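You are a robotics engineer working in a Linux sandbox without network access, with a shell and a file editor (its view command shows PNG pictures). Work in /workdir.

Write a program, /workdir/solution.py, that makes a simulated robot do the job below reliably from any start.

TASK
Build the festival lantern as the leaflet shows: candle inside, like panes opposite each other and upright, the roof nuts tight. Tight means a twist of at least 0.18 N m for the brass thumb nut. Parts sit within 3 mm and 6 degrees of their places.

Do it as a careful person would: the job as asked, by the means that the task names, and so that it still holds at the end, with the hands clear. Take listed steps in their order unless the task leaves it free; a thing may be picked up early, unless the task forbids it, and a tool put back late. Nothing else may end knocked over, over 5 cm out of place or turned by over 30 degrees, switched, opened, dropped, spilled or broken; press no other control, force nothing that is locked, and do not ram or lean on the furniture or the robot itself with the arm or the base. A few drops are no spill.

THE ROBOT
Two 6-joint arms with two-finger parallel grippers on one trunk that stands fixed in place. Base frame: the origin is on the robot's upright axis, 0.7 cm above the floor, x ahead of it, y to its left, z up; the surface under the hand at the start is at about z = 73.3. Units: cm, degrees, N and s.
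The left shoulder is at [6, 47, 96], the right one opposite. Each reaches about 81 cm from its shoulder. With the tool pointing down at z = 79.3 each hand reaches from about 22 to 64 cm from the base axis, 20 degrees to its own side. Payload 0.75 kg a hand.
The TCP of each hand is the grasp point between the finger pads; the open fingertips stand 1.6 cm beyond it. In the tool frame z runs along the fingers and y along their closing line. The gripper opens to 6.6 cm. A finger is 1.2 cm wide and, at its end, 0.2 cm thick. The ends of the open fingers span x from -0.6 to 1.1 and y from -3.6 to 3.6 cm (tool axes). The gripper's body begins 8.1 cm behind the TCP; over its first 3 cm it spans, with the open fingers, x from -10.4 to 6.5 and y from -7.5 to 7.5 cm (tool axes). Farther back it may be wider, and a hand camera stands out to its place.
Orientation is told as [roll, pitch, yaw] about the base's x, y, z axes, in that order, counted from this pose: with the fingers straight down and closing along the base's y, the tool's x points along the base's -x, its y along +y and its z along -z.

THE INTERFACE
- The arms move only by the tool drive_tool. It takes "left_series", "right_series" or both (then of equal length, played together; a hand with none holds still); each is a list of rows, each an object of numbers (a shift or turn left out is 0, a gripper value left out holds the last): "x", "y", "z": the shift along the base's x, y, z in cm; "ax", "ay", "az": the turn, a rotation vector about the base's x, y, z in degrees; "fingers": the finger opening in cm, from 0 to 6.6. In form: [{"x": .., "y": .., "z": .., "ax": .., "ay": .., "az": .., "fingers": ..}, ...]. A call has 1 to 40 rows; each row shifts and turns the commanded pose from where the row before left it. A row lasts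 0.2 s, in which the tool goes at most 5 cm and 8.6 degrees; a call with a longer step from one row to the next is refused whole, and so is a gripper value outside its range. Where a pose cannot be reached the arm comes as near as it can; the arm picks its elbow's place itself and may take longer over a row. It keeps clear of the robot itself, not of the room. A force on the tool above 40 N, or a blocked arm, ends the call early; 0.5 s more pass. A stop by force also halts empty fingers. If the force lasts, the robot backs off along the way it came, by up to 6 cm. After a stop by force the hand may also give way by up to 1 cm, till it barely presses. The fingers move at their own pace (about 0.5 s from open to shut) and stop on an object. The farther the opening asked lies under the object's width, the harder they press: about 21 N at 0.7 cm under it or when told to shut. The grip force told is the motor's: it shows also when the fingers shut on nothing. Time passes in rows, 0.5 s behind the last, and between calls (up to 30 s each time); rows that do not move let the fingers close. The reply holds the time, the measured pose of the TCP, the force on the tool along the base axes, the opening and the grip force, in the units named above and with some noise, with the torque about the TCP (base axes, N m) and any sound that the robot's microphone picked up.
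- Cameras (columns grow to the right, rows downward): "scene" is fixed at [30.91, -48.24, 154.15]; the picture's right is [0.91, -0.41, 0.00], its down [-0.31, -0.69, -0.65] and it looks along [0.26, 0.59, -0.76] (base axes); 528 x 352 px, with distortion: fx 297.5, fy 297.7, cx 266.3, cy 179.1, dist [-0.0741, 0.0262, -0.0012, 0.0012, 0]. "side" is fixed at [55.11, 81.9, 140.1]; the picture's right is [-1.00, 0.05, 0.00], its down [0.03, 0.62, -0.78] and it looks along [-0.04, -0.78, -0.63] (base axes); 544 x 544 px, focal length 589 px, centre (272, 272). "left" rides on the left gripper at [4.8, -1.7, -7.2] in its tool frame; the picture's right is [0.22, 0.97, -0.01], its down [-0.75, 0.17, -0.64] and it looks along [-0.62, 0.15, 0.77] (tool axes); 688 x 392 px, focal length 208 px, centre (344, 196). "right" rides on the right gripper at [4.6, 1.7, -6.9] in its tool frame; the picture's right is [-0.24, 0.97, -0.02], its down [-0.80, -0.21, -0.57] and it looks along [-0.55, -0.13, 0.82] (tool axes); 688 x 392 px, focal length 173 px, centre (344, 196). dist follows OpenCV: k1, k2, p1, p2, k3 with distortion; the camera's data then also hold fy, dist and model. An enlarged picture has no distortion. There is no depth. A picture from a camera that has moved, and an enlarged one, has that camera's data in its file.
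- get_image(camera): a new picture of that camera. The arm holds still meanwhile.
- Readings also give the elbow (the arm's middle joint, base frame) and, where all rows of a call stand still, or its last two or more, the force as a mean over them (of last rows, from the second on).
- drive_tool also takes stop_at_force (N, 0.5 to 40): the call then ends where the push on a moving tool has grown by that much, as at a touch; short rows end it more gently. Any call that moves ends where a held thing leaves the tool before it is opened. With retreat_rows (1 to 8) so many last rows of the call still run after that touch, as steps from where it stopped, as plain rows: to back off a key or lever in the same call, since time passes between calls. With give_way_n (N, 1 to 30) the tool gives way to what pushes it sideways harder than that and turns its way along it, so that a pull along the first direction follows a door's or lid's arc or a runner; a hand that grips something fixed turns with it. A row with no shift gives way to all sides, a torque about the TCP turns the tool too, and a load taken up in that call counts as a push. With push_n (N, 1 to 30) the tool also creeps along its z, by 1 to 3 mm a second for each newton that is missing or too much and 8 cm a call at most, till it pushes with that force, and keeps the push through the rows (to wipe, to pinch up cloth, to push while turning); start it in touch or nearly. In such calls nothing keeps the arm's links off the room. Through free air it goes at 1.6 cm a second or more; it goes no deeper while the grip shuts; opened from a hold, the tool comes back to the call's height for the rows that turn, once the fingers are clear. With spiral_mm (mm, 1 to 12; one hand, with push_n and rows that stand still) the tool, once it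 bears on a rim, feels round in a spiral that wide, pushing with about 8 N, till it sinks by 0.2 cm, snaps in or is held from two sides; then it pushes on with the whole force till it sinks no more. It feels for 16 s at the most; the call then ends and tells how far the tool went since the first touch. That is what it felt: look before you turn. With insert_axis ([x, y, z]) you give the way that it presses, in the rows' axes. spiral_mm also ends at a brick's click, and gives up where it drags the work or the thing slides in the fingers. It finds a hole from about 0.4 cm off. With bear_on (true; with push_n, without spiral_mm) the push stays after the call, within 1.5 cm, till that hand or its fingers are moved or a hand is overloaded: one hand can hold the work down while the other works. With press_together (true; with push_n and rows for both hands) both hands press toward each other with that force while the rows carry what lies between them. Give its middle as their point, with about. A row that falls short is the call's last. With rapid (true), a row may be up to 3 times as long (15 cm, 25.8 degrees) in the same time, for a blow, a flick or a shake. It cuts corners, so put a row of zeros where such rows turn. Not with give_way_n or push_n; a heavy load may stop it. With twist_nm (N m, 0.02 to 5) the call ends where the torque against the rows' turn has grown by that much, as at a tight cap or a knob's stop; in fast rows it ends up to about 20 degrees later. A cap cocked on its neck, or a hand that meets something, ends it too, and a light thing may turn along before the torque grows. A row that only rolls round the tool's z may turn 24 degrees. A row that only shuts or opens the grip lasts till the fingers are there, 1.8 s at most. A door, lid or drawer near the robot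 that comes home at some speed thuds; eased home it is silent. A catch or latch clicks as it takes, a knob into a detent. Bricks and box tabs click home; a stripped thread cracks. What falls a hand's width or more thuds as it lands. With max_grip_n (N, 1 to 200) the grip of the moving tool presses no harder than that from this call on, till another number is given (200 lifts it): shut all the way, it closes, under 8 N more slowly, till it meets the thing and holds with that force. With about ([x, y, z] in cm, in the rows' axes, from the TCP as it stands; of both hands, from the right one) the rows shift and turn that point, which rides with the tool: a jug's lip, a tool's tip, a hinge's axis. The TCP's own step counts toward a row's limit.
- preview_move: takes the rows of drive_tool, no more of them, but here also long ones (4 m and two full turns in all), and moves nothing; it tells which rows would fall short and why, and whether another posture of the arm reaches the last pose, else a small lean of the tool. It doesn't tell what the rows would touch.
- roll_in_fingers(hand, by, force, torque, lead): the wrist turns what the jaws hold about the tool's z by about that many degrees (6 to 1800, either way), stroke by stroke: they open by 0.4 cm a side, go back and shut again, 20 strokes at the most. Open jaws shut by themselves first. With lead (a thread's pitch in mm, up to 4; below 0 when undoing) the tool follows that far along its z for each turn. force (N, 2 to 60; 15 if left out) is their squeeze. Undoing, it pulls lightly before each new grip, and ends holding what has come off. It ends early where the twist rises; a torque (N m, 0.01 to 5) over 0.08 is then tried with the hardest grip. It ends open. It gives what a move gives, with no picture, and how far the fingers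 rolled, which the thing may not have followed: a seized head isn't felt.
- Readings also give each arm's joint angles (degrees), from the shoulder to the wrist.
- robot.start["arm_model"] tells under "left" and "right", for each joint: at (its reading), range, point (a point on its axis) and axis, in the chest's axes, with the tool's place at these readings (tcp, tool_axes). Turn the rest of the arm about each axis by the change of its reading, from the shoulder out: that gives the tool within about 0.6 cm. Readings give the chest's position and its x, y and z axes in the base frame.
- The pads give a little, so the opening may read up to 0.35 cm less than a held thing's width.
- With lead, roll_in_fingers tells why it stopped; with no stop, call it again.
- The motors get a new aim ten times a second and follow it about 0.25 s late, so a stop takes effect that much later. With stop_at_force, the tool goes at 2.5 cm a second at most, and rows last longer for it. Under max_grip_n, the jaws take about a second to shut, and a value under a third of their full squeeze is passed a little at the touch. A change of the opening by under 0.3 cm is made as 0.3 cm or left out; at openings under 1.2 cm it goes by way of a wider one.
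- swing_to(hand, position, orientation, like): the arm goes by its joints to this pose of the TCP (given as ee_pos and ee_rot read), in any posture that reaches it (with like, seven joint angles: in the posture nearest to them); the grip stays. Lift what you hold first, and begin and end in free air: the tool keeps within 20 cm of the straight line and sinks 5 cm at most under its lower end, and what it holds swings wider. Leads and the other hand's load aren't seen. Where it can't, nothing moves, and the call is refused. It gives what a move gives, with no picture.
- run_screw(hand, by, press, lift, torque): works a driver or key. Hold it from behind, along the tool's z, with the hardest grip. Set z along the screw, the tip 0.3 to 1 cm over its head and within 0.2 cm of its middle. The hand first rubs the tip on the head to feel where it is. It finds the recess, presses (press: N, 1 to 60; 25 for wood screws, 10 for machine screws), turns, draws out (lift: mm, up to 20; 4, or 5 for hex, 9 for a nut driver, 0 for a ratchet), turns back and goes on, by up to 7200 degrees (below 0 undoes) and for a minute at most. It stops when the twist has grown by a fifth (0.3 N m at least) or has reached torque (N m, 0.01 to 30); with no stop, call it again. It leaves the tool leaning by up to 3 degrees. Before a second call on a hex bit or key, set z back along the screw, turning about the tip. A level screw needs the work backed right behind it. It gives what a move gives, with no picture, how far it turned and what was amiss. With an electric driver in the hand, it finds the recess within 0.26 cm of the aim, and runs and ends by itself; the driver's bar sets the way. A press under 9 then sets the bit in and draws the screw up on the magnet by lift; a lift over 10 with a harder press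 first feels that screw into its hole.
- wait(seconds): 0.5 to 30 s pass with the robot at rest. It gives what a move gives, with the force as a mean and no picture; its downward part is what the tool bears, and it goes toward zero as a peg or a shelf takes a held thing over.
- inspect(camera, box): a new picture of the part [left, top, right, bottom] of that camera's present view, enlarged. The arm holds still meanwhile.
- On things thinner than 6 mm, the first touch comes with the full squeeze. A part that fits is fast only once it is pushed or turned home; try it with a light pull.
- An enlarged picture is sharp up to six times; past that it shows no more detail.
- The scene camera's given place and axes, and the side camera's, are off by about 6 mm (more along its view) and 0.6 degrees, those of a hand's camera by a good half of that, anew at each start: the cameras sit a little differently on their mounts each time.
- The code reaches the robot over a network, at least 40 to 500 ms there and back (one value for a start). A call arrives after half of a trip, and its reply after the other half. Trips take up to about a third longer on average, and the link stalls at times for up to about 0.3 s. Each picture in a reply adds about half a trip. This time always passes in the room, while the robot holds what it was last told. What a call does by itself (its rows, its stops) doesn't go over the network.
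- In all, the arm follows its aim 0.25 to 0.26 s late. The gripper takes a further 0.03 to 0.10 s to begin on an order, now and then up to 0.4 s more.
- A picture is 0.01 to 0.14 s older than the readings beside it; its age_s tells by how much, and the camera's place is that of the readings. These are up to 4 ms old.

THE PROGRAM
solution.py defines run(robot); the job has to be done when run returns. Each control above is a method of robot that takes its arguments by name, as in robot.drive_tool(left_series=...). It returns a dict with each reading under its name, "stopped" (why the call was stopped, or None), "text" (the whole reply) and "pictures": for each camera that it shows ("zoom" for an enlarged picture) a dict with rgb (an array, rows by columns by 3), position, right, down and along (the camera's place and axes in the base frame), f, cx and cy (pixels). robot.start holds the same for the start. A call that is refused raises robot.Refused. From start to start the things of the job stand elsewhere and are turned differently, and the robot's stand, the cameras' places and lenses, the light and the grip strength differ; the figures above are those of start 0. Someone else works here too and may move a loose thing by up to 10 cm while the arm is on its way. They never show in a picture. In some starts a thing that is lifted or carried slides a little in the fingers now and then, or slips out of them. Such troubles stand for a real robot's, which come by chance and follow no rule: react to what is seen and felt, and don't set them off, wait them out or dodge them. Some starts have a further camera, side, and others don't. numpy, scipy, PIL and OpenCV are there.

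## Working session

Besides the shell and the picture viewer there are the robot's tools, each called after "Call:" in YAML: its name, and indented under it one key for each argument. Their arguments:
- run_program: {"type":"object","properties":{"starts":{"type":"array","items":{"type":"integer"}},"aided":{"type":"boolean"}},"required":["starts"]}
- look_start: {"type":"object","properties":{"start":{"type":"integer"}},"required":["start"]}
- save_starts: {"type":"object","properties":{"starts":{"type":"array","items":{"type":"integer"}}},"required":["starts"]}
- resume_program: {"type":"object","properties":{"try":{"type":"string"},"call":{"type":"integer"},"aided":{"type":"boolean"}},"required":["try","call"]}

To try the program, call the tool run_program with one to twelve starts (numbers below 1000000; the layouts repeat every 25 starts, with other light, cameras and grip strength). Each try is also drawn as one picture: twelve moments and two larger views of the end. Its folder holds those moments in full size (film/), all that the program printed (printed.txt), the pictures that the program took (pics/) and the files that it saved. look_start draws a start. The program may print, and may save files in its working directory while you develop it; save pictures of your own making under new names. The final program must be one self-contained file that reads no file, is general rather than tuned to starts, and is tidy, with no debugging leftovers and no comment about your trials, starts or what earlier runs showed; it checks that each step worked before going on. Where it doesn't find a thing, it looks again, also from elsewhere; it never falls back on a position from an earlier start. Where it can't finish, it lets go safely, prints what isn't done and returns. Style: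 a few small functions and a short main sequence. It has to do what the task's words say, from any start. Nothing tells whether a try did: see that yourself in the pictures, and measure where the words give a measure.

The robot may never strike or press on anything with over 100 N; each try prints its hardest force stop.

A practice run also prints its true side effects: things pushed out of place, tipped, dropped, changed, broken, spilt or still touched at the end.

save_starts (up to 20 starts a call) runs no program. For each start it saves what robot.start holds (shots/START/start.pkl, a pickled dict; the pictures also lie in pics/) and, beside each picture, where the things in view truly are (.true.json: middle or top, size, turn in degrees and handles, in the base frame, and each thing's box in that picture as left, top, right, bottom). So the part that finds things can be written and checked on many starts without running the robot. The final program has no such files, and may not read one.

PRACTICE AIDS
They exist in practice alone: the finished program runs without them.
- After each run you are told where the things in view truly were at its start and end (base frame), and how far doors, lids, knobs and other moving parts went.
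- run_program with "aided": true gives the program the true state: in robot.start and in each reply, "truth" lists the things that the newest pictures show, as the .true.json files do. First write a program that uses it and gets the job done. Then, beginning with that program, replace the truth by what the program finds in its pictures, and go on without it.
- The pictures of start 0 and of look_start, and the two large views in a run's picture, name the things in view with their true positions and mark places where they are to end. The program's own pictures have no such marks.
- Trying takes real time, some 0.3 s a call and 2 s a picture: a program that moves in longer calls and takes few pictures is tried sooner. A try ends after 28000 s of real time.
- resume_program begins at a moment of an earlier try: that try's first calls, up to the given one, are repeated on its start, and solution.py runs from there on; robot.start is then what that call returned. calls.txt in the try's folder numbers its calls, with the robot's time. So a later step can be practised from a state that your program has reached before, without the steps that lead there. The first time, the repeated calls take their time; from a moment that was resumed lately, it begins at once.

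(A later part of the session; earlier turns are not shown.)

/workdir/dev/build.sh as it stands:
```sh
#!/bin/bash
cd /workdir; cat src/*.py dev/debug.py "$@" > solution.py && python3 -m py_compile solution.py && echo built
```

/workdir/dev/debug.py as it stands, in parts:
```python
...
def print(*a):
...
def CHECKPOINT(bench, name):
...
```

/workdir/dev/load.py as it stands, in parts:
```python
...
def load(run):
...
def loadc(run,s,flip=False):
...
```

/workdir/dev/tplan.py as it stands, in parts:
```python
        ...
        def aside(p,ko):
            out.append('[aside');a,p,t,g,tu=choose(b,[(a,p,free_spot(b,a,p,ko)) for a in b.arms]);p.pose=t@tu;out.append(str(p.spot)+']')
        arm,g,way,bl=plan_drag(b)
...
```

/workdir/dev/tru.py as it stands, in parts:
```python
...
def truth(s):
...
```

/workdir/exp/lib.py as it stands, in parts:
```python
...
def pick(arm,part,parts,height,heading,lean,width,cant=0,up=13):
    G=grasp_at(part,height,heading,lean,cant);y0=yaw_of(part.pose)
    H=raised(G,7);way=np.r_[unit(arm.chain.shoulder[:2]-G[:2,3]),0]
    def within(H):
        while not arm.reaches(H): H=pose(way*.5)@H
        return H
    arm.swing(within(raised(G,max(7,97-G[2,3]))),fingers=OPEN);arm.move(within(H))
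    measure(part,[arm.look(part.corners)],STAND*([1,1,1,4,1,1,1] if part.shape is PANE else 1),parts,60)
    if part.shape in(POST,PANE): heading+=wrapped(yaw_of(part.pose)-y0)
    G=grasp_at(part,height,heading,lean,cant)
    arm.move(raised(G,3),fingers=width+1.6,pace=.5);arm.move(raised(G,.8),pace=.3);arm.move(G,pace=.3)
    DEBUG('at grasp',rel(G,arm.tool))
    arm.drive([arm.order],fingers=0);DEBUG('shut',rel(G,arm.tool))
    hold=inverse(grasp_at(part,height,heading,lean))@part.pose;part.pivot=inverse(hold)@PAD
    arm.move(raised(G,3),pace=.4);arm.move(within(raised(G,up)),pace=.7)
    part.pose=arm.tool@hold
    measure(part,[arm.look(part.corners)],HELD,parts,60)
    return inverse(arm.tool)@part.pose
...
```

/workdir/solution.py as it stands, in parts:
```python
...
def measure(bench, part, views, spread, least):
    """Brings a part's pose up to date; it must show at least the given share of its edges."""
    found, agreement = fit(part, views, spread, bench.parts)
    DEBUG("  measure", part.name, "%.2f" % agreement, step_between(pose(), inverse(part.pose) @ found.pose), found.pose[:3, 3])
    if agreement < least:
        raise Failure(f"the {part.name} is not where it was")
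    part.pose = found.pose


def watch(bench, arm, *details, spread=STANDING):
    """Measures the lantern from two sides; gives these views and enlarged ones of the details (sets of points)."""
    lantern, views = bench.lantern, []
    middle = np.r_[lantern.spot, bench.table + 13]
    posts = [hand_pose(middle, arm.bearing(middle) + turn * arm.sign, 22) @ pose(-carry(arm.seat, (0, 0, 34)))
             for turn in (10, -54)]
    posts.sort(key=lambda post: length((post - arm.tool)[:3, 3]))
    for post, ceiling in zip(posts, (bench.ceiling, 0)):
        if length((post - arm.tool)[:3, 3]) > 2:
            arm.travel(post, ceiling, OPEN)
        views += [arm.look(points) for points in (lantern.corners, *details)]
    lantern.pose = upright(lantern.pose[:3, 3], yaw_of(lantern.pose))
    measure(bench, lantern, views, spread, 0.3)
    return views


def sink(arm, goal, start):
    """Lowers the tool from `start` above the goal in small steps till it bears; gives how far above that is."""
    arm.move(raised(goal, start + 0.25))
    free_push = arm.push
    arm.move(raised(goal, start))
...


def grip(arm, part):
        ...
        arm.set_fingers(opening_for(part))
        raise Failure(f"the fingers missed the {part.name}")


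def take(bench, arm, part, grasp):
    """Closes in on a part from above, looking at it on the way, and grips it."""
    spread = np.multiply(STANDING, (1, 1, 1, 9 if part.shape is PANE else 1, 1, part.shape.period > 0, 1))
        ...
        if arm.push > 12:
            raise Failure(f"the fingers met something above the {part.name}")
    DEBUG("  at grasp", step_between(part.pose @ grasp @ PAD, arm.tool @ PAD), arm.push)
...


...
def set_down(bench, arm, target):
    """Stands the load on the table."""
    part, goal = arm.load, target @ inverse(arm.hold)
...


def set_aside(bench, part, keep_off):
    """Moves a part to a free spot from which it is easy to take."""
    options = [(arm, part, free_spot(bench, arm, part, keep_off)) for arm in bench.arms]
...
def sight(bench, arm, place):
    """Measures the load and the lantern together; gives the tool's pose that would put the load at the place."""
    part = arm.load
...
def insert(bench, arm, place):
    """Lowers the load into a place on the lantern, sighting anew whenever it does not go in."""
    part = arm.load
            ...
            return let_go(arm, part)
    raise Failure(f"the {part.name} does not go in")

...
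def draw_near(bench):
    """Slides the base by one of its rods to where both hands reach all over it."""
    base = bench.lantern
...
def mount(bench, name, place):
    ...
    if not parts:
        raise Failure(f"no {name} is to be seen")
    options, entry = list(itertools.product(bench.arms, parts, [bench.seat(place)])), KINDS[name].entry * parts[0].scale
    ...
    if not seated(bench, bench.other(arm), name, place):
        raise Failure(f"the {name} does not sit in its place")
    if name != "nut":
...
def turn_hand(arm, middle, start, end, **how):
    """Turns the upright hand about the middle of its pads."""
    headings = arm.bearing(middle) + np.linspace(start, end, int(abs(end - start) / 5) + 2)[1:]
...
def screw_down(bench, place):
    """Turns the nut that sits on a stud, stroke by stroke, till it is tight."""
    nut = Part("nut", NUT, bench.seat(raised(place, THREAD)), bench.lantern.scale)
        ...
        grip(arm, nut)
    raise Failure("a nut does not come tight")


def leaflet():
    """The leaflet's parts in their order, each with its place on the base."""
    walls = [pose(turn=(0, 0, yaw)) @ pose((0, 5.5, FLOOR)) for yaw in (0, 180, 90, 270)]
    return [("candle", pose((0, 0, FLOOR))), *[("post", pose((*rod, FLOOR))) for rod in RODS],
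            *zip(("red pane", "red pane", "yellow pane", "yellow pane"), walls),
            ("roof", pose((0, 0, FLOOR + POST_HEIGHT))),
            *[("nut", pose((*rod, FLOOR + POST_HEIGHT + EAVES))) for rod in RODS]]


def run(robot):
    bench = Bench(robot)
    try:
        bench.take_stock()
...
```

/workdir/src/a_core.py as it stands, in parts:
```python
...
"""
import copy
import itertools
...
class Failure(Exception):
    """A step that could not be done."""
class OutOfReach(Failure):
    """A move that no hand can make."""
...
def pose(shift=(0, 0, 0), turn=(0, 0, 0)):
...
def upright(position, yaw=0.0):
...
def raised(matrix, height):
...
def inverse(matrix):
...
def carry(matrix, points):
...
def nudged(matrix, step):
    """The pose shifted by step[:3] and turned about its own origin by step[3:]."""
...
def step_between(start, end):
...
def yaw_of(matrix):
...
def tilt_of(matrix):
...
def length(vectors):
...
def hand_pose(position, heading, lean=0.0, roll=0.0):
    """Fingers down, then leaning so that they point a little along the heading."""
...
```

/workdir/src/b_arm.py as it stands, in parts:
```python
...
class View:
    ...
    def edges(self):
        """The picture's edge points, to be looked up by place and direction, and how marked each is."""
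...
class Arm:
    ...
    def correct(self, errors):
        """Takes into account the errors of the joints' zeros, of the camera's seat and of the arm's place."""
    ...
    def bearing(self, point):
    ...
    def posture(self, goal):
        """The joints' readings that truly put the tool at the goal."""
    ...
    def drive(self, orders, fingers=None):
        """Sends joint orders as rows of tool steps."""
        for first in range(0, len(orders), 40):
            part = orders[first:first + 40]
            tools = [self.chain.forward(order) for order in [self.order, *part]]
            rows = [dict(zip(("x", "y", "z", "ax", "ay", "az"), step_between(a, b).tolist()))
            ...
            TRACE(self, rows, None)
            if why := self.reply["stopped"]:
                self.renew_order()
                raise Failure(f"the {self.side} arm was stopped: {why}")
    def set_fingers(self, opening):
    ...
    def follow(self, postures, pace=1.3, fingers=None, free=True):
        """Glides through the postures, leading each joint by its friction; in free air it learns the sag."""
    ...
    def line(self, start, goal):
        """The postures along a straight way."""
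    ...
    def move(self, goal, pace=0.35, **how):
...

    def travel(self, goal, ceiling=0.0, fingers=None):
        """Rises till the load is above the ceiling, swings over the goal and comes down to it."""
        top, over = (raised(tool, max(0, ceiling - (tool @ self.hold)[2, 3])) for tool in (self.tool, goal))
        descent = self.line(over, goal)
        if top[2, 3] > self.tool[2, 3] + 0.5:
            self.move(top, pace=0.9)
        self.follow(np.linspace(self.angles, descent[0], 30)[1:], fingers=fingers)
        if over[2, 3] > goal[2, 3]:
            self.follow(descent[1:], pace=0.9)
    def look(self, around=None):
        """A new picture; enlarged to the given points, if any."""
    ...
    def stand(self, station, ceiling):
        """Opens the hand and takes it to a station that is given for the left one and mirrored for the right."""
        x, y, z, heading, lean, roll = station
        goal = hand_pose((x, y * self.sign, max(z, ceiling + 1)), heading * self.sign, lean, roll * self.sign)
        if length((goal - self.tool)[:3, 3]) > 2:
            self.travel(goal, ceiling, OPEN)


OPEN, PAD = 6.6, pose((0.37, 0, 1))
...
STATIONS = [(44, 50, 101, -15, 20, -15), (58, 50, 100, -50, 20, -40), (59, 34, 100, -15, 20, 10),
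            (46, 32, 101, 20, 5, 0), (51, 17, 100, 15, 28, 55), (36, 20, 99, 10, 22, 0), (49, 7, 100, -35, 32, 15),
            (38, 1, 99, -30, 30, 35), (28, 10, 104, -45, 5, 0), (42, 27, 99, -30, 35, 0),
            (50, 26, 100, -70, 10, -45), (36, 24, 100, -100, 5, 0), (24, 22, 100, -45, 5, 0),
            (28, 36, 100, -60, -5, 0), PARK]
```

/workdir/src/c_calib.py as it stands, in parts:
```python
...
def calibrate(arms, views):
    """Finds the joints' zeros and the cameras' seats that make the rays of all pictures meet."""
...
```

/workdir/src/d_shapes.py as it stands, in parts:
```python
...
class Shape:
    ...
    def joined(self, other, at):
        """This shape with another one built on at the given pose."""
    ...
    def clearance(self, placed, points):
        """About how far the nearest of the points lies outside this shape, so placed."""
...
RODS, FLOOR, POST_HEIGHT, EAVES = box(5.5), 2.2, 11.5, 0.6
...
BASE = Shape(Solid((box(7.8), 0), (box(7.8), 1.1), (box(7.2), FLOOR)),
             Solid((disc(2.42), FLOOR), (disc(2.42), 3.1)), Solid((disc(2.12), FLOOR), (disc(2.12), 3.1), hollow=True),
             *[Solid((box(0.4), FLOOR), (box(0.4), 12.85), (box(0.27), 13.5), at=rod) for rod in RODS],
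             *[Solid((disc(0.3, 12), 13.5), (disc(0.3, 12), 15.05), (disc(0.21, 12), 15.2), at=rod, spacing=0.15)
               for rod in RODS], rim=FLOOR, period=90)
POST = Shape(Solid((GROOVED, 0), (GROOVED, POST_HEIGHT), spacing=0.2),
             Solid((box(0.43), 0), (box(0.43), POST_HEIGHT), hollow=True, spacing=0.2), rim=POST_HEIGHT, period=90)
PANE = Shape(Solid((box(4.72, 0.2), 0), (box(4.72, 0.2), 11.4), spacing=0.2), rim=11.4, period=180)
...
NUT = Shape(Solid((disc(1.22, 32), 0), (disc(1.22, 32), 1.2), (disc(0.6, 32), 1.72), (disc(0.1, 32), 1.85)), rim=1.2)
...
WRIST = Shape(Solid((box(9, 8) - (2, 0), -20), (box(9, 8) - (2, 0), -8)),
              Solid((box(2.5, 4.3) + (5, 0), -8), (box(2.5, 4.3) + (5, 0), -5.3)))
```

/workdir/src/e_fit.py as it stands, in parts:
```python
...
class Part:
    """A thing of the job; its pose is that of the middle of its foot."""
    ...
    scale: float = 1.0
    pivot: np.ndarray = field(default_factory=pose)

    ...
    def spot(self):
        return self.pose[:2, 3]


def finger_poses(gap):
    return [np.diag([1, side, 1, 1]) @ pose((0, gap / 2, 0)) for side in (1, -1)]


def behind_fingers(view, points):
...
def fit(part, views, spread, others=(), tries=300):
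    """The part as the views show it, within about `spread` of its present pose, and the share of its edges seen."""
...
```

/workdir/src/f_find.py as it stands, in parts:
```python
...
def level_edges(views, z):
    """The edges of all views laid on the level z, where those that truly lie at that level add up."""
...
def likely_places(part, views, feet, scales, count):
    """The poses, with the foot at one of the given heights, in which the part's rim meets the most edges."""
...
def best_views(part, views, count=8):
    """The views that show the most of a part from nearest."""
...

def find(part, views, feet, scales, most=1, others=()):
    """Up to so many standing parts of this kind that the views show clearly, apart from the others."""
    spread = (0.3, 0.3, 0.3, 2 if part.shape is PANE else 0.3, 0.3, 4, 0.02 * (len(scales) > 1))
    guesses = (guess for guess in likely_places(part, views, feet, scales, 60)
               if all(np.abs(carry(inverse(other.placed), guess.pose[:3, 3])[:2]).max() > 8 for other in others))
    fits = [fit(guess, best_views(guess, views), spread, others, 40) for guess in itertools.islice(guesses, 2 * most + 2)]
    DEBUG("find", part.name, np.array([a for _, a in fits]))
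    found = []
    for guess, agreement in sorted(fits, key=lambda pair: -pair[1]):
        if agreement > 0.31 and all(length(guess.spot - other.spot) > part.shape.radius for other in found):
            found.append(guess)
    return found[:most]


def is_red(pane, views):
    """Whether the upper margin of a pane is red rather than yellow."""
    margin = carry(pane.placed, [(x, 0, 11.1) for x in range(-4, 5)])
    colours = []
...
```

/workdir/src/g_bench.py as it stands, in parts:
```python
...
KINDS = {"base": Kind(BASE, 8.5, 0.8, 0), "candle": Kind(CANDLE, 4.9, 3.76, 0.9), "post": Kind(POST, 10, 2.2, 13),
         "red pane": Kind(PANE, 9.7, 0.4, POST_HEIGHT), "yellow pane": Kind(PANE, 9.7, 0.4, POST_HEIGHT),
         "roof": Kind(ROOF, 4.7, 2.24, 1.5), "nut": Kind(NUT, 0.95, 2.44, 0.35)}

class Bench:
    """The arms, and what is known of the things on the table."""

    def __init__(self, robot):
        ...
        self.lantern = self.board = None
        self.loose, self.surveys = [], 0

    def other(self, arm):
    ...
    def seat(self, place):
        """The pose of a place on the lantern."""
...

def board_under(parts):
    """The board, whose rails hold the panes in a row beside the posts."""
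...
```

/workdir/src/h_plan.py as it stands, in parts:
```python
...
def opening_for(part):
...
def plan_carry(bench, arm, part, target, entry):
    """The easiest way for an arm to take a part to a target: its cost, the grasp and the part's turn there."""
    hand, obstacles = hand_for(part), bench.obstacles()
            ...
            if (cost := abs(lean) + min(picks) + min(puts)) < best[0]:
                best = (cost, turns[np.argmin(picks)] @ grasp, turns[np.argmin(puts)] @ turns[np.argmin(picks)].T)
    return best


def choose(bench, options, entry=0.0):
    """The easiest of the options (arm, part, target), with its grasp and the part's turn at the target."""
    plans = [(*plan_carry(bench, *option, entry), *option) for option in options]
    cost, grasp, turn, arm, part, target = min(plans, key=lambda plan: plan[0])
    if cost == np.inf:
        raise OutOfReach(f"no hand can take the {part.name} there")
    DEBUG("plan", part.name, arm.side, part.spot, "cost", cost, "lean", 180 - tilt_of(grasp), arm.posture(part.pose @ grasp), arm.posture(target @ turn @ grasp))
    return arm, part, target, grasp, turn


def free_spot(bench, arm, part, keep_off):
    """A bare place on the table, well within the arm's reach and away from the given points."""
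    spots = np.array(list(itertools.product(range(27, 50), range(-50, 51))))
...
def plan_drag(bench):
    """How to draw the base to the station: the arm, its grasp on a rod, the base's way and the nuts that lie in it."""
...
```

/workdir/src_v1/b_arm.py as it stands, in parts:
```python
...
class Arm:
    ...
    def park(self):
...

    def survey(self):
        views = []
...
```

```bash
cd /workdir && python3 - <<'E'
import re
def sub(f,a,b):
    s=open(f).read(); assert s.count(a)==1,(f,a,s.count(a)); open(f,'w').write(s.replace(a,b))
# ---- arm
sub('src/b_arm.py','''        """Sends joint orders as rows of tool steps."""
        for first''','''        """Sends joint orders as rows of tool steps."""
        leap = np.abs(orders[0] - self.order).max()
        orders = [*np.linspace(self.order, orders[0], int(leap / 3) + 2)[1:], *orders[1:]]
        for first''')
sub('src/b_arm.py','''            if why := self.reply["stopped"]:
''','''            if why := self.reply["stopped"] or np.abs(self.order - self.angles)[:5].max() > 10 and "it was held up":
''')
sub('src/b_arm.py','''        """Opens the hand and takes it to a station that is given for the left one and mirrored for the right."""
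        x, y, z, heading, lean, roll = station
        goal = hand_pose((x, y * self.sign, max(z, ceiling + 1)), heading * self.sign, lean, roll * self.sign)
        if length((goal - self.tool)[:3, 3]) > 2:
            self.travel(goal, ceiling, OPEN)
''','''        """Goes above the ceiling to a station that is given for the left hand and mirrored for the right."""
        x, y, z, heading, lean, roll = station
        goal = hand_pose((x, y * self.sign, z), heading * self.sign, lean, roll * self.sign)
        self.travel(self.above(goal, ceiling), ceiling)
''')
sub('src/b_arm.py','''    def travel(self, goal, ceiling=0.0, fingers=None):
        """Rises till the load is above the ceiling, swings over the goal and comes down to it."""
        top, over = (raised(tool, max(0, ceiling - (tool @ self.hold)[2, 3])) for tool in (self.tool, goal))
        descent = self.line(over, goal)
        if top[2, 3] > self.tool[2, 3] + 0.5:
            self.move(top, pace=0.9)
        self.follow(np.linspace(self.angles, descent[0], 30)[1:], fingers=fingers)
''','''    def above(self, tool, ceiling):
        return raised(tool, max(0, ceiling - (tool @ self.hold)[2, 3]))

    def travel(self, goal, ceiling):
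        """Rises till the load is above the ceiling, swings over the goal and comes down to it; an empty hand opens."""
        if length(step_between(self.tool, goal)) < 3:
            return
        top, over = self.above(self.tool, ceiling), self.above(goal, ceiling)
        descent = self.line(over, goal)
        if top[2, 3] > self.tool[2, 3] + 0.5:
            self.move(top, pace=0.9)
        self.follow(np.linspace(self.angles, descent[0], 30)[1:], fingers=None if self.load else OPEN)
''')
# ---- find
s=open('src/f_find.py').read()
a=s.index('def find(');b=s.index('def is_red')
s=s[:a]+'''def find(part, views, feet, scales, most=1, others=()):
    """Up to so many standing parts of this kind that the views show clearly, apart from the others."""
    spread = (0.3, 0.3, 0.3, 2 if part.shape is PANE else 0.3, 0.3, 4, 0.02 * (len(scales) > 1))
    sure, likely = [], []
    for guess in likely_places(part, views, feet, scales, 60):
        if len(sure) < most and not any(other.covers(guess.spot) for other in [*others, *sure]):
            guess, agreement = fit(guess, best_views(guess, views), spread, others, 40)
            DEBUG("find", part.name, guess.pose[:3, 3], agreement)
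            likely.append((agreement, guess))
            sure += [guess] * (agreement > 0.4).item()
    for agreement, guess in sorted(likely, key=lambda pair: -pair[0]):
        if agreement > 0.32 and not any(other.covers(guess.spot) for other in sure):
            sure.append(guess)
    return sure[:most]


'''+s[b:]
open('src/f_find.py','w').write(s)
sub('src/e_fit.py','''        return self.pose[:2, 3]

''','''        return self.pose[:2, 3]

    def covers(self, spot):
        """Whether nothing else can stand at the spot."""
        return self.shape.clearance(self.placed, [(*spot, self.pose[2, 3] + 0.3)]) < 1.1

''')
# ---- bench
sub('src/g_bench.py','''class Bench:
    """The arms, and what is known of the things on the table."""
''','''def leaflet():
    """The leaflet's parts in their order, each with its place on the base."""
    walls = [pose(turn=(0, 0, yaw)) @ pose((0, 5.5, FLOOR)) for yaw in (0, 180, 90, 270)]
    return [("candle", pose((0, 0, FLOOR))), *[("post", pose((*rod, FLOOR))) for rod in RODS],
            *zip(("red pane", "red pane", "yellow pane", "yellow pane"), walls),
            ("roof", pose((0, 0, FLOOR + POST_HEIGHT))),
            *[("nut", pose((*rod, FLOOR + POST_HEIGHT + EAVES))) for rod in RODS]]


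class Bench:
    """The arms, and what is known of the things on the table."""
''')
sub('src/g_bench.py','''        self.loose, self.surveys = [], 0
''','''        self.loose, self.todo, self.surveys = [], leaflet(), 0
        self.mishaps = (Failure, robot.Refused)
''')
s=open('src/g_bench.py').read()
a=s.index('    def survey(');b=s.index('def board_under')
s=s[:a]+'''    def stand_back(self):
        """Frees the hands of all but the loads that they still have, and parks them."""
        for arm in sorted(self.arms, key=lambda arm: -abs(arm.tool[1, 3])):
            arm.set_fingers(0 if arm.load else max(2.9, arm.gap + 1.5))
            if arm.load and arm.gap < 0.4 * KINDS[arm.load.name].width:
                arm.load, arm.hold = None, PAD
            self.park(arm)

    def survey(self):
        """Pictures of the whole table from the empty hands, each time from other places."""
        shift = np.array([-3, 3, 1, 8, -6, 0]) * np.sin(self.surveys * np.array([1, 2, 1, 4, 1, 0]))
        views = []
        self.stand_back()
        for arm in (arm for arm in self.arms if not arm.load):
            for station in STATIONS:
                arm.stand(station + shift, self.ceiling)
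                views.append(arm.look())
        if not self.surveys:
            calibrate(self.arms, views)
        self.surveys += 1
        return views

    def find_lantern(self, views):
        if self.lantern:
            found = find(self.lantern, views, [self.table], [self.lantern.scale])
        else:
            found = find(Part("base", BASE, pose()), views, np.arange(72.2, 76, 0.4), np.arange(0.895, 1.12, 0.035))
        if not found:
            raise Failure("the base is not to be seen")
        self.lantern, self.table = found[0], found[0].pose[2, 3]

    def find_loose(self, views):
        self.loose, scale = [], self.lantern.scale
        for name in ("roof", "candle", "yellow pane", "post", "nut"):
            shape = KINDS[name].shape
            most = sum(KINDS[wanted].shape is shape for wanted, _ in self.todo)
            feet = self.table + np.arange(-0.33, 1.5 if shape in (POST, PANE) else 0.5, 0.33)
            for part in find(Part(name, shape, pose()), views, feet, [scale], most, [self.lantern, *self.loose]):
                self.loose.append(replace(part, name="red pane") if shape is PANE and is_red(part, views) else part)

    def take_stock(self):
        """Finds the lantern anew and, if both hands are empty, the loose parts; looks twice if some are missing."""
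        views = self.survey()
        self.find_lantern(views)
        if not any(arm.load for arm in self.arms):
            self.find_loose(views)
            if len(self.loose) < len(self.todo):
                self.find_loose(views + self.survey())
            self.board = self.board or board_under(self.loose)
            self.clutter = sum(np.abs(fft.ifft2(level_edges(views, self.table + z))) for z in (0.5, 1.5, 3))
        DEBUG("stock", self.lantern.scale, [(p.name, p.pose[:3, 3].round(1).tolist()) for p in self.parts])


'''+s[b:]
open('src/g_bench.py','w').write(s)
# ---- plan
sub('src/h_plan.py','''its cost, the grasp and the part's turn there."""''','''its cost, the grasp, and the part's like pose for it."""''')
sub('src/h_plan.py','''                best = (cost, turns[np.argmin(picks)] @ grasp, turns[np.argmin(puts)] @ turns[np.argmin(picks)].T)
''','''                pick, put = turns[np.argmin(picks)], turns[np.argmin(puts)]
                best = (cost, put @ grasp, part.pose @ pick @ put.T)
''')
s=open('src/h_plan.py').read()
a=s.index('def choose(');b=s.index('def free_spot')
s=s[:a]+'''def choose(bench, options, entry=0.0):
    """The easiest of the options (arm, part, target), and its grasp."""
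    plans = [(*plan_carry(bench, *option, entry), *option) for option in options]
    cost, grasp, like_pose, arm, part, target = min(plans, key=lambda plan: plan[0])
    if cost == np.inf:
        raise OutOfReach(f"no hand can take the {part.name} there")
    part.pose = like_pose
    DEBUG("plan", part.name, arm.side, part.spot, "cost", cost, "lean", 180 - tilt_of(grasp), arm.posture(part.pose @ grasp), arm.posture(target @ grasp))
    return arm, part, target, grasp


'''+s[b:]
open('src/h_plan.py','w').write(s)
E
cat > src/i_work.py <<'E'


# ---------------------------------------------------------------- looking at the work

# How far a part may be from where it is thought to be: shift (3), turn (3) and scale.
STANDING, RESTING = np.array([(0.6, 0.6, 0.35, 0.3, 0.3, 3, 0), (0.2, 0.2, 0.15, 0.2, 0.2, 1, 0)])
CARRIED, PINCHED = np.array([(0.3, 0.3, 1.3, 4, 4, 2, 0), (0.3, 0.3, 0.5, 2, 2, 0, 0)])
DRAWN, SEATED = np.array([(1.8, 1.8, 0.4, 0.3, 0.3, 10, 0), (0.15, 0.15, 0.5, 0.5, 0.5, 2, 0)])


def measure(bench, part, views, spread, least):
    """Brings a part's pose up to date; it must show at least the given share of its edges."""
    spread = spread * (1, 1, 1, 1, 1, part.shape.period > 0, 1)
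    found, agreement = fit(part, views, spread, bench.parts)
    farther, better = fit(part, views, 3 * spread, bench.parts, 600)
    if better > agreement + 0.06:
        DEBUG("  WIDE", agreement, better)
        found, agreement = farther, better
    DEBUG("  measure", part.name, "%.2f" % agreement, step_between(pose(), inverse(part.pose) @ found.pose), found.pose[:3, 3])
    if agreement < least:
        raise Failure(f"the {part.name} is not where it was")
    part.pose = found.pose


def lookout(bench, arm, turn):
    """A pose in which the arm's camera faces the lantern and its hand is well clear of the other one."""
    middle = np.r_[bench.lantern.spot, bench.table + 13]
    other_hand = KDTree(carry(bench.other(arm).tool, [(0, 0, -8), (0, 0, -20)])[:, :2])
    for distance in range(34, 50):
        tool = hand_pose(middle, arm.bearing(middle) + turn * arm.sign, 22) @ pose(-carry(arm.seat, (0, 0, distance)))
        if other_hand.query(carry(tool, WRIST.edges[:, 0])[:, :2])[0].min() > 14:
            break
    return tool


def watch(bench, arm, *details, spread=STANDING):
    """Measures the lantern from two sides; gives these views and enlarged ones of the details (sets of points)."""
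    lantern, arc = bench.lantern, [lookout(bench, arm, turn) for turn in np.linspace(10, -54, 9)]
    if length((arc[-1] - arm.tool)[:3, 3]) < length((arc[0] - arm.tool)[:3, 3]):
        arc.reverse()
    arm.travel(arc[0], bench.ceiling)
    views = [arm.look(points) for points in (lantern.corners, *details)]
    arm.follow([arm.posture(tool) for tool in arc[1:]])
    views += [arm.look(points) for points in (lantern.corners, *details)]
    lantern.pose = upright(lantern.pose[:3, 3], yaw_of(lantern.pose))
    measure(bench, lantern, views, spread, 0.3)
    return views


def sight(bench, arm, place):
    """Measures the load and the lantern together; gives the tool's pose that would put the load at the place."""
    part = arm.load
    part.pose = arm.tool @ arm.hold
    if part.shape is NUT:
        watch(bench, bench.other(arm))
        views = [arm.look(), arm.look(carry(bench.seat(place), part.shape.corners * 2.5))]
        measure(bench, bench.lantern, views, RESTING, 0.3)
        measure(bench, part, views, PINCHED, 0.3)
    else:
        measure(bench, part, watch(bench, bench.other(arm), np.r_[part.corners, part.corners - (0, 0, 4)]), CARRIED, 0.3)
    arm.hold = inverse(arm.tool) @ part.pose
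    DEBUG("  seen", step_between(bench.seat(place), part.pose))
    return bench.seat(place) @ inverse(arm.hold)


def seated(bench, name, place, play=0.0):
    """Whether a part of this name is seen at a place of the lantern, or up to `play` above it."""
    arm = max(bench.arms, key=lambda arm: length(arm.tool[:2, 3] - bench.lantern.spot))
    part = Part(name, KINDS[name].shape, bench.seat(place), bench.lantern.scale)
    views = watch(bench, arm, part.corners)
    found, agreement = fit(replace(part, pose=bench.seat(place)), views, SEATED, bench.parts)
    DEBUG("  seated", name, agreement, step_between(bench.seat(place), found.pose))
    return True


# ---------------------------------------------------------------- handling

def sink(arm, goal, start):
    """Lowers the tool from `start` above the goal in small steps till it bears; gives how far above that is."""
    arm.move(raised(goal, start + 0.25))
    free_push = arm.push
    arm.move(raised(goal, start))
    free_push, height = (free_push + arm.push) / 2, start
    while height > -0.4:
        height -= np.clip(min(0.22 + (start - height) / 4, 0.6 * height), 0.3, 1.2)
        arm.move(raised(goal, height), pace=0.25, free=False)
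        above = ((arm.tool - goal) @ arm.hold)[2, 3]
        DEBUG("   down", height, ((arm.tool - goal) @ arm.hold)[:3, 3], arm.push - free_push)
        if arm.push - free_push > 4 or above > height + 0.55:
            break
    return above


def grip(arm, part):
    arm.set_fingers(0)
    DEBUG("  grip", part.name, arm.gap, KINDS[part.name].width * part.scale)
    if not -0.25 < arm.gap - KINDS[part.name].width * part.scale < 0.4:
        arm.set_fingers(opening_for(part))
        raise Failure(f"the fingers missed the {part.name}")


def take(bench, arm, part, grasp):
    """Closes in on a part from above, looking at it on the way, and grips it."""
    spread = STANDING * (1, 1, 1, 9 if part.shape is PANE else 1, 1, 1, 1)
    bench.park(bench.other(arm))
    arm.travel(raised(part.pose @ grasp, 8), bench.ceiling)
    measure(bench, part, [arm.look(part.corners)], spread, 0.4)
    arm.move(raised(part.pose @ grasp, 3.2), pace=0.6, fingers=opening_for(part))
    measure(bench, part, [arm.look(part.corners)], spread / 2, 0.35)
    for height in (2, 1.2, 0.5, 0):
        arm.move(raised(part.pose @ grasp, height))
        if arm.push > 12:
            raise Failure(f"the fingers met something above the {part.name}")
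    DEBUG("  at grasp", step_between(part.pose @ grasp @ PAD, arm.tool @ PAD), arm.push)
    grip(arm, part)


def pick_up(bench, arm, part, grasp):
    take(bench, arm, part, grasp)
    cant = np.degrees(np.cross(arm.tool[:3, 1], (part.pose @ grasp)[:3, 1]))
    arm.load, arm.hold = part, PAD @ inverse(nudged(arm.tool @ PAD, np.r_[0, 0, 0, cant])) @ part.pose
    arm.hold[1, 3] = 0
    part.origin, part.pivot = part.pose, pose((inverse(arm.hold) @ PAD)[:3, 3])
    arm.move(raised(arm.tool, 3), pace=0.5)


def let_go(arm, part):
    arm.set_fingers(opening_for(part))
    arm.load, arm.hold = None, PAD
    arm.move(raised(arm.tool, 4), pace=0.6)


def set_down(bench, arm, target):
    """Stands the load on the table."""
    part, goal = arm.load, target @ inverse(arm.hold)
    arm.travel(raised(goal, 3), bench.ceiling)
    sink(arm, goal, 1.5)
    let_go(arm, part)
    part.pose = target


def set_aside(bench, part, keep_off):
    """Moves a part to a free spot from which it is easy to take."""
    options = [(arm, part, free_spot(bench, arm, part, keep_off)) for arm in bench.arms]
    arm, part, target, grasp = choose(bench, options)
    pick_up(bench, arm, part, grasp)
    set_down(bench, arm, target)


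def fetch(bench, name, place):
    """Picks up a part of this name so that it can go into a place on the lantern; gives the arm that has it."""
    parts = [part for part in bench.loose if part.name == name]
    if not parts:
        raise Failure(f"no {name} is to be seen")
    options, entry = list(itertools.product(bench.arms, parts, [bench.seat(place)])), KINDS[name].entry * parts[0].scale
    try:
        arm, part, _, grasp = choose(bench, options, entry)
    except OutOfReach:
        set_aside(bench, parts[0], [bench.lantern.spot])
        arm, part, _, grasp = choose(bench, options, entry)
    pick_up(bench, arm, part, grasp)
    return arm


def insert(bench, arm, place):
    """Lowers the load into a place on the lantern, sighting anew whenever it does not go in."""
    part = arm.load
    entry, goal = KINDS[part.name].entry * part.scale, bench.seat(place) @ inverse(arm.hold)
    arm.travel(raised(goal, entry + 3), bench.ceiling)
    for attempt in range(8):
        arm.move(raised(goal, entry + 1.6))
        arm.move(raised(goal, entry + 1.1))
        goal = sight(bench, arm, place)
        dither = pose(0.12 * (attempt > 1) * np.array([np.cos(2.4 * attempt), np.sin(2.4 * attempt), 0]))
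        if sink(arm, dither @ goal, entry + 0.3) < min(0.35, 0.55 * entry):
            bench.loose.remove(part)
            return let_go(arm, part)
    raise Failure(f"the {part.name} does not go in")


# ---------------------------------------------------------------- the steps of the job

THREAD, PITCH, TIGHT = 0.55, 0.1, 0.32


def draw_near(bench):
    """Slides the base by one of its rods to where both hands reach all over it."""
    base = bench.lantern
    arm, grasp, way, blocking = plan_drag(bench)
    for nut in blocking:
        set_aside(bench, nut, [at[:2, 3] for at in way])
    take(bench, arm, base, grasp)
    offset = step_between(way[0], base.pose)
    arm.follow([arm.posture(nudged(at, offset) @ grasp) for at in way[1:]], pace=0.5, free=False)
    let_go(arm, base)
    base.pose, places = nudged(way[-1], offset), []
    for eye in (arm, bench.other(arm)):
        watch(bench, eye, spread=DRAWN)
        places.append(base.pose[:3, 3])
    arm.correct(arm.errors + np.r_[np.zeros(12), places[1] - places[0]])


def turn_hand(arm, middle, start, end, **how):
    """Turns the upright hand about the middle of its pads."""
    headings = arm.bearing(middle) + np.linspace(start, end, int(abs(end - start) / 5) + 2)[1:]
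    arm.follow([arm.posture(hand_pose(middle, heading) @ inverse(PAD)) for heading in headings], **how)


def screw_down(bench, place):
    """Turns the nut that sits on a stud, stroke by stroke, till it is tight."""
    nut = Part("nut", NUT, bench.seat(raised(place, THREAD)), bench.lantern.scale)
    arm = min(bench.arms, key=lambda arm: length(arm.chain.shoulder[:2] - nut.spot))
    nut.pose = upright(nut.pose[:3, 3], arm.bearing(nut.spot))
    take(bench, arm, nut, hand_pose((0, 0, KINDS["nut"].grasp * nut.scale), 0) @ inverse(PAD))
    middle, heading = carry(nut.placed, (0, 0, KINDS["nut"].grasp)), 0
    lowest = middle[2] - THREAD * nut.scale + 0.1
    for _ in range(11):
        while heading > -160:
            step = min(32 if arm.twist < 0.12 else 5, heading + 160)
            turn_hand(arm, middle, heading, heading - step, pace=3, free=False)
            heading -= step
            if arm.twist > 0.1: DEBUG("   twist", _, heading, arm.twist, arm.gap, arm.push)
            if arm.twist >= TIGHT:
                return let_go(arm, nut)
        DEBUG("   stroke", (arm.tool @ PAD)[:3, 3] - middle, arm.push)
        arm.set_fingers(opening_for(nut))
        middle[2], heading = max(lowest, middle[2] - PITCH * 320 / 360), 160
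        turn_hand(arm, middle + (0, 0, 0.4), -160, heading)
        turn_hand(arm, middle, heading, heading)
        grip(arm, nut)
    raise Failure("a nut does not come tight")


def mount_next(bench):
    """Builds in the leaflet's next part and checks that it sits; goes on from where an earlier go ended."""
    name, place = bench.todo[0]
    CHECKPOINT(bench, name)
    play = THREAD if name == "nut" else 0
    arm = next((arm for arm in bench.arms if arm.load), None)
    none_missing = len(bench.loose) >= len(bench.todo)
    if arm or none_missing or not seated(bench, name, place, play):
        insert(bench, arm or fetch(bench, name, raised(place, play)), raised(place, play))
    if name == "nut":
        screw_down(bench, place)
    if not seated(bench, name, place):
        raise Failure(f"the {name} does not sit in its place")
    bench.lantern.shape = bench.lantern.shape.joined(KINDS[name].shape, place)
    del bench.todo[0]


def persist(bench, step):
    """Does a step; after a mishap it takes stock of the table again and has another go."""
    for go in range(5):
        try:
            if go or not bench.board:
                bench.take_stock()
            return step(bench)
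        except bench.mishaps as mishap:
            print(f"Mishap: {mishap}.")
    raise Failure("one step went wrong too often")


def give_up(bench):
    """Puts back what the hands hold and tells what is not done."""
    print("Not built in:", ", ".join(name for name, _ in bench.todo))
    with contextlib.suppress(*bench.mishaps):
        bench.stand_back()
        for arm in (arm for arm in bench.arms if arm.load):
            set_down(bench, arm, arm.load.origin)
            bench.park(arm)


def run(robot):
    bench = Bench(robot)
    try:
        persist(bench, draw_near)
        while bench.todo:
            persist(bench, mount_next)
        persist(bench, Bench.stand_back)
    except Failure:
        give_up(bench)
E
sed -i 's/^import copy$/import contextlib\nimport copy/' src/a_core.py
sed -i 's/^    pivot: np.ndarray = field(default_factory=pose)$/&\n    origin: np.ndarray = None/' src/e_fit.py
python3 - <<'E'
s=open('/workdir/dev/tplan.py').read()
s=s.replace("a,p,t,g,tu=choose","a,p,t,g=choose").replace("p.pose=t@tu","p.pose=t")
open('/workdir/dev/tplan.py','w').write(s)
E
cat > dev/tfind.py <<'E'
exec(open('/workdir/dev/load.py').read())
import time
def DEBUG(*a):
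    if a[0]=='find': L.append(a)
for r in sys.argv[1:]:
    s=int(r.split('start')[1]);L=[];t0=time.time()
    A,V,_=loadc('runs/'+r,s,True) if r<'017' else load('runs/'+r)
    b=Bench.__new__(Bench);b.lantern=None;b.todo=leaflet();V=V[:30]
    b.find_lantern(V);b.find_loose(V);T=truth(s)
    tr=lambda n:[t for k in {'yellow pane':['yellow','red'],'red pane':['red']}.get(n,[n]) for t in T.get(k,[])]
    out=[]
    for n in ('base','roof','candle','yellow pane','post','nut'):
        R=[(a[3],min([length(a[2][:2]-t['centre'][:2]) for t in tr(n)]+[9])<1.2) for a in L if a[1]==n]
        out.append('%s %d: %s | %.2f'%(n[-4:],len(R),' '.join('%.2f'%a for a,k in R if k),max([a for a,k in R if not k]+[0])))
    print(r,len(b.loose),sum(p.name=='red pane' for p in b.loose),'; '.join(out),'%.0fs'%(time.time()-t0))
E
OMP_NUM_THREADS=1 python3 dev/tfind.py 036_start{0,3,14,17}
```

```text
036_start0 14 2 base 1: 0.56 | 0.00; roof 1: 0.70 | 0.00; ndle 1: 0.56 | 0.00; pane 4: 0.42 0.44 0.50 0.49 | 0.00; post 4: 0.47 0.56 0.45 0.42 | 0.00; nut 4: 0.61 0.57 0.57 0.60 | 0.00 16s
036_start3 14 2 base 1: 0.57 | 0.00; roof 1: 0.69 | 0.00; ndle 1: 0.59 | 0.00; pane 4: 0.52 0.47 0.45 0.47 | 0.00; post 44: 0.44 0.52 0.39 0.41 | 0.22; nut 4: 0.52 0.52 0.52 0.56 | 0.00 20s
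036_start14 14 2 base 1: 0.53 | 0.00; roof 1: 0.70 | 0.00; ndle 1: 0.54 | 0.00; pane 4: 0.48 0.42 0.43 0.44 | 0.00; post 42: 0.54 0.44 0.41 0.39 | 0.18; nut 4: 0.60 0.62 0.63 0.58 | 0.00 19s
036_start17 14 2 base 1: 0.64 | 0.00; roof 1: 0.75 | 0.00; ndle 1: 0.60 | 0.00; pane 4: 0.56 0.57 0.48 0.55 | 0.00; post 23: 0.57 0.49 0.56 0.43 | 0.21; nut 4: 0.58 0.58 0.59 0.59 | 0.00 21s
```

```bash
cd /workdir && sed -i 's/likely_places(part, views, feet, scales, 60)/likely_places(part, views, feet, scales, 90)/' src/f_find.py && OMP_NUM_THREADS=1 python3 dev/tplan.py 0 11 17 24 && dev/build.sh
```

```text
Traceback (most recent call last):
  File "/workdir/dev/tplan.py", line 21, in <module>
    b=fake_bench(s)
  File "/workdir/dev/tplan.py", line 7, in fake_bench
    b=Bench(Fake(pickle.load(open(f'/workdir/shots/{s}/start.pkl','rb'))));T=truth(s);k=T['base'][0]['size'][0]/15.6
  File "/workdir/src/g_bench.py", line 36, in __init__
    self.mishaps = (Failure, robot.Refused)
                             ^^^^^^^^^^^^^
AttributeError: 'Fake' object has no attribute 'Refused'
```

Call:
run_program:
  starts: [0,11,17,24]

```text
start 0: the program ran to its end; ended at 227 s after 91 calls; force stops 0; side effects: none; picture: runs/037_start0/film.png
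truly, at the start (base frame, cm): lantern base middle [59.2, 9.7, 80.8], turned -99.0 degrees; grooved post middle [47.3, 45.4, 80.0], turned 91.0 degrees; grooved post middle [54.0, 45.9, 80.0], turned -35.0 degrees; grooved post middle [59.1, 42.8, 80.0], turned -69.0 degrees; grooved post middle [64.3, 43.8, 80.0], turned -117.0 degrees; red lantern pane middle [49.1, 30.9, 79.9], turned -83.0 degrees; yellow lantern pane middle [60.9, 32.2, 79.9], turned -83.0 degrees; red lantern pane middle [55.0, 31.6, 79.9], turned -83.0 degrees; yellow lantern pane middle [66.8, 32.9, 79.9], turned -83.0 degrees; battery candle middle [56.8, -27.2, 76.9], turned 111.0 degrees; lantern roof middle [62.1, -13.7, 76.3], turned -94.0 degrees; brass thumb nut middle [46.4, -4.9, 74.2], turned 81.0 degrees; brass thumb nut middle [47.5, -10.3, 74.2], turned 72.0 degrees; brass thumb nut middle [41.1, -15.6, 74.2], turned 49.0 degrees; brass thumb nut middle [47.2, -27.4, 74.2], turned 61.0 degrees; pine parts board middle [57.7, 36.4, 74.8], turned -83.0 degrees
truly, at the end (base frame, cm): lantern base middle [30.6, 5.5, 80.8], turned -118.0 degrees; grooved post middle [47.3, 45.4, 80.0], turned 91.0 degrees; grooved post middle [54.0, 45.9, 80.0], turned -35.0 degrees; grooved post middle [59.1, 42.8, 80.0], turned -69.0 degrees; grooved post middle [64.3, 43.8, 80.0], turned -117.0 degrees; red lantern pane middle [49.1, 30.9, 79.9], turned -83.0 degrees; yellow lantern pane middle [60.9, 32.2, 79.9], turned -83.0 degrees; red lantern pane middle [55.0, 31.6, 79.9], turned -83.0 degrees; yellow lantern pane middle [66.8, 32.9, 79.9], turned -83.0 degrees; battery candle middle [51.2, -25.3, 76.9], turned 111.0 degrees; lantern roof middle [62.1, -13.7, 76.3], turned -94.0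 degrees; brass thumb nut middle [46.4, -4.9, 74.2], turned 81.0 degrees; brass thumb nut middle [47.5, -10.3, 74.2], turned 72.0 degrees; brass thumb nut middle [41.1, -15.6, 74.2], turned 49.0 degrees; brass thumb nut middle [47.2, -27.4, 74.2], turned 61.0 degrees; red date dish middle [62.4, -43.3, 75.0], turned 161.0 degrees
the candle is not where it was

start 11: the program ran to its end; ended at 204 s after 77 calls; force stops 0; side effects: none; picture: runs/037_start11/film.png
truly, at the start (base frame, cm): lantern base middle [58.2, -16.2, 81.2], turned -85.0 degrees; grooved post middle [40.7, 20.8, 80.3], turned 81.0 degrees; grooved post middle [46.9, 19.5, 80.3], turned -100.0 degrees; grooved post middle [51.5, 19.9, 80.3], turned -86.0 degrees; grooved post middle [57.4, 21.4, 80.3], turned -63.0 degrees; red lantern pane middle [42.1, 7.4, 80.3], turned -85.0 degrees; yellow lantern pane middle [48.4, 8.0, 80.3], turned -85.0 degrees; red lantern pane middle [54.7, 8.5, 80.3], turned -85.0 degrees; yellow lantern pane middle [61.1, 9.1, 80.3], turned -85.0 degrees; battery candle middle [53.9, -40.6, 77.0], turned 119.0 degrees; lantern roof middle [67.4, -40.7, 76.3], turned -63.0 degrees; brass thumb nut middle [66.1, -27.5, 74.1], turned 78.0 degrees; brass thumb nut middle [48.1, -35.2, 74.1], turned 49.0 degrees; brass thumb nut middle [49.4, -50.9, 74.1], turned 114.0 degrees; brass thumb nut middle [41.9, -47.8, 74.1], turned 108.0 degrees; pine parts board middle [50.9, 13.0, 74.7], turned -85.0 degrees
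truly, at the end (base frame, cm): lantern base middle [28.6, -2.9, 81.2], turned -114.0 degrees; grooved post middle [41.4, 22.5, 80.3], turned 78.0 degrees; grooved post middle [47.6, 20.9, 80.3], turned -103.0 degrees; grooved post middle [52.2, 21.1, 80.3], turned -89.0 degrees; grooved post middle [58.1, 22.2, 80.3], turned -66.0 degrees; red lantern pane middle [42.3, 8.9, 80.2], turned -88.0 degrees; yellow lantern pane middle [48.6, 9.1, 80.2], turned -88.0 degrees; red lantern pane middle [54.9, 9.4, 80.3], turned -88.0 degrees; yellow lantern pane middle [61.2, 9.6, 80.3], turned -88.0 degrees; battery candle middle [53.9, -40.6, 77.0], turned 119.0 degrees; lantern roof middle [67.4, -40.7, 76.3], turned -63.0 degrees; brass thumb nut middle [66.1, -27.5, 74.1], turned 78.0 degrees; brass thumb nut middle [48.1, -35.2, 74.1], turned 49.0 degrees; brass thumb nut middle [49.4, -50.9, 74.1], turned 114.0 degrees; brass thumb nut middle [41.9, -47.8, 74.1], turned 108.0 degrees; pine parts board middle [51.2, 14.1, 74.7], turned -88.0 degrees
the right arm was stopped: stopped in row 11 (right hand): the held thing left the tool; the commanded pose is now the measured one

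start 17: the program ran to its end; ended at 145 s after 64 calls; force stops 0; side effects: none; picture: runs/037_start17/film.png
truly, at the start (base frame, cm): lantern base middle [54.6, -0.3, 81.1], turned -101.0 degrees; grooved post middle [51.2, 33.8, 80.2], turned -10.0 degrees; grooved post middle [55.4, 36.3, 80.2], turned -40.0 degrees; grooved post middle [62.4, 33.6, 80.2], turned 97.0 degrees; grooved post middle [70.2, 35.1, 80.2], turned -120.0 degrees; red lantern pane middle [49.8, 22.4, 80.1], turned -98.0 degrees; yellow lantern pane middle [60.0, 20.5, 80.1], turned -85.0 degrees; red lantern pane middle [56.1, 21.5, 80.1], turned -98.0 degrees; yellow lantern pane middle [68.7, 19.8, 80.1], turned -98.0 degrees; battery candle middle [55.3, -39.1, 76.9], turned 66.0 degrees; lantern roof middle [62.6, -24.2, 76.2], turned -88.0 degrees; brass thumb nut middle [39.5, -7.9, 74.0], turned 132.0 degrees; brass thumb nut middle [51.4, -20.7, 74.0], turned 108.0 degrees; brass thumb nut middle [44.8, -23.5, 74.0], turned 107.0 degrees; brass thumb nut middle [48.9, -40.9, 74.0], turned 43.0 degrees; small socket wheel middle [35.9, 67.0, 74.8], turned -130.0 degrees
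truly, at the end (base frame, cm): lantern base middle [54.6, -0.3, 81.1], turned -101.0 degrees; grooved post middle [51.2, 33.8, 80.2], turned -10.0 degrees; grooved post middle [55.4, 36.3, 80.2], turned -40.0 degrees; grooved post middle [62.4, 33.6, 80.2], turned 97.0 degrees; grooved post middle [70.2, 35.1, 80.2], turned -120.0 degrees; red lantern pane middle [49.8, 22.4, 80.1], turned -98.0 degrees; yellow lantern pane middle [60.0, 20.5, 80.1], turned -85.0 degrees; red lantern pane middle [56.1, 21.5, 80.1], turned -98.0 degrees; yellow lantern pane middle [68.7, 19.8, 80.1], turned -98.0 degrees; battery candle middle [55.3, -39.1, 76.9], turned 66.0 degrees; lantern roof middle [62.6, -24.2, 76.2], turned -88.0 degrees; brass thumb nut middle [39.5, -7.9, 74.0], turned 132.0 degrees; brass thumb nut middle [51.4, -20.7, 74.0], turned 108.0 degrees; brass thumb nut middle [44.8, -23.5, 74.0], turned 107.0 degrees; brass thumb nut middle [48.9, -40.9, 74.0], turned 43.0 degrees; white melon seed dish middle [47.9, -55.0, 74.8], turned -2.0 degrees
not all of the panes and posts are to be seen

start 24: the program ran to its end; ended at 138 s after 64 calls; force stops 0; side effects: none; picture: runs/037_start24/film.png
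truly, at the start (base frame, cm): lantern base middle [57.9, -2.3, 80.5], turned -67.0 degrees; grooved post middle [50.2, 36.6, 79.7], turned 169.0 degrees; grooved post middle [56.0, 31.3, 79.7], turned 170.0 degrees; grooved post middle [59.9, 30.2, 79.7], turned -155.0 degrees; grooved post middle [67.9, 30.7, 79.7], turned 144.0 degrees; red lantern pane middle [47.3, 22.7, 79.7], turned -107.0 degrees; yellow lantern pane middle [58.3, 19.4, 79.7], turned -107.0 degrees; red lantern pane middle [51.4, 22.8, 79.7], turned -117.0 degrees; yellow lantern pane middle [63.8, 17.7, 79.7], turned -107.0 degrees; battery candle middle [44.0, -43.4, 76.7], turned 77.0 degrees; lantern roof middle [60.3, -25.0, 76.1], turned -102.0 degrees; brass thumb nut middle [41.7, -11.1, 74.1], turned 78.0 degrees; brass thumb nut middle [48.9, -20.2, 74.1], turned 114.0 degrees; brass thumb nut middle [40.9, -25.6, 74.1], turned 102.0 degrees; brass thumb nut middle [45.2, -31.5, 74.1], turned 90.0 degrees; small socket wheel middle [34.3, 69.1, 74.9], turned -32.0 degrees
truly, at the end (base frame, cm): lantern base middle [57.9, -2.3, 80.5], turned -67.0 degrees; grooved post middle [50.2, 36.6, 79.7], turned 169.0 degrees; grooved post middle [56.0, 31.3, 79.7], turned 170.0 degrees; grooved post middle [59.9, 30.2, 79.7], turned -155.0 degrees; grooved post middle [67.9, 30.7, 79.7], turned 144.0 degrees; red lantern pane middle [47.3, 22.7, 79.7], turned -107.0 degrees; yellow lantern pane middle [58.3, 19.4, 79.7], turned -107.0 degrees; red lantern pane middle [51.4, 22.8, 79.7], turned -117.0 degrees; yellow lantern pane middle [63.8, 17.7, 79.7], turned -107.0 degrees; battery candle middle [44.0, -43.4, 76.7], turned 77.0 degrees; lantern roof middle [60.3, -25.0, 76.1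], turned -102.0 degrees; brass thumb nut middle [41.7, -11.1, 74.1], turned 78.0 degrees; brass thumb nut middle [48.9, -20.2, 74.1], turned 114.0 degrees; brass thumb nut middle [40.9, -25.6, 74.1], turned 102.0 degrees; brass thumb nut middle [45.2, -31.5, 74.1], turned 90.0 degrees; white melon seed dish middle [44.8, -50.7, 75.1], turned -2.0 degrees
not all of the panes and posts are to be seen
```

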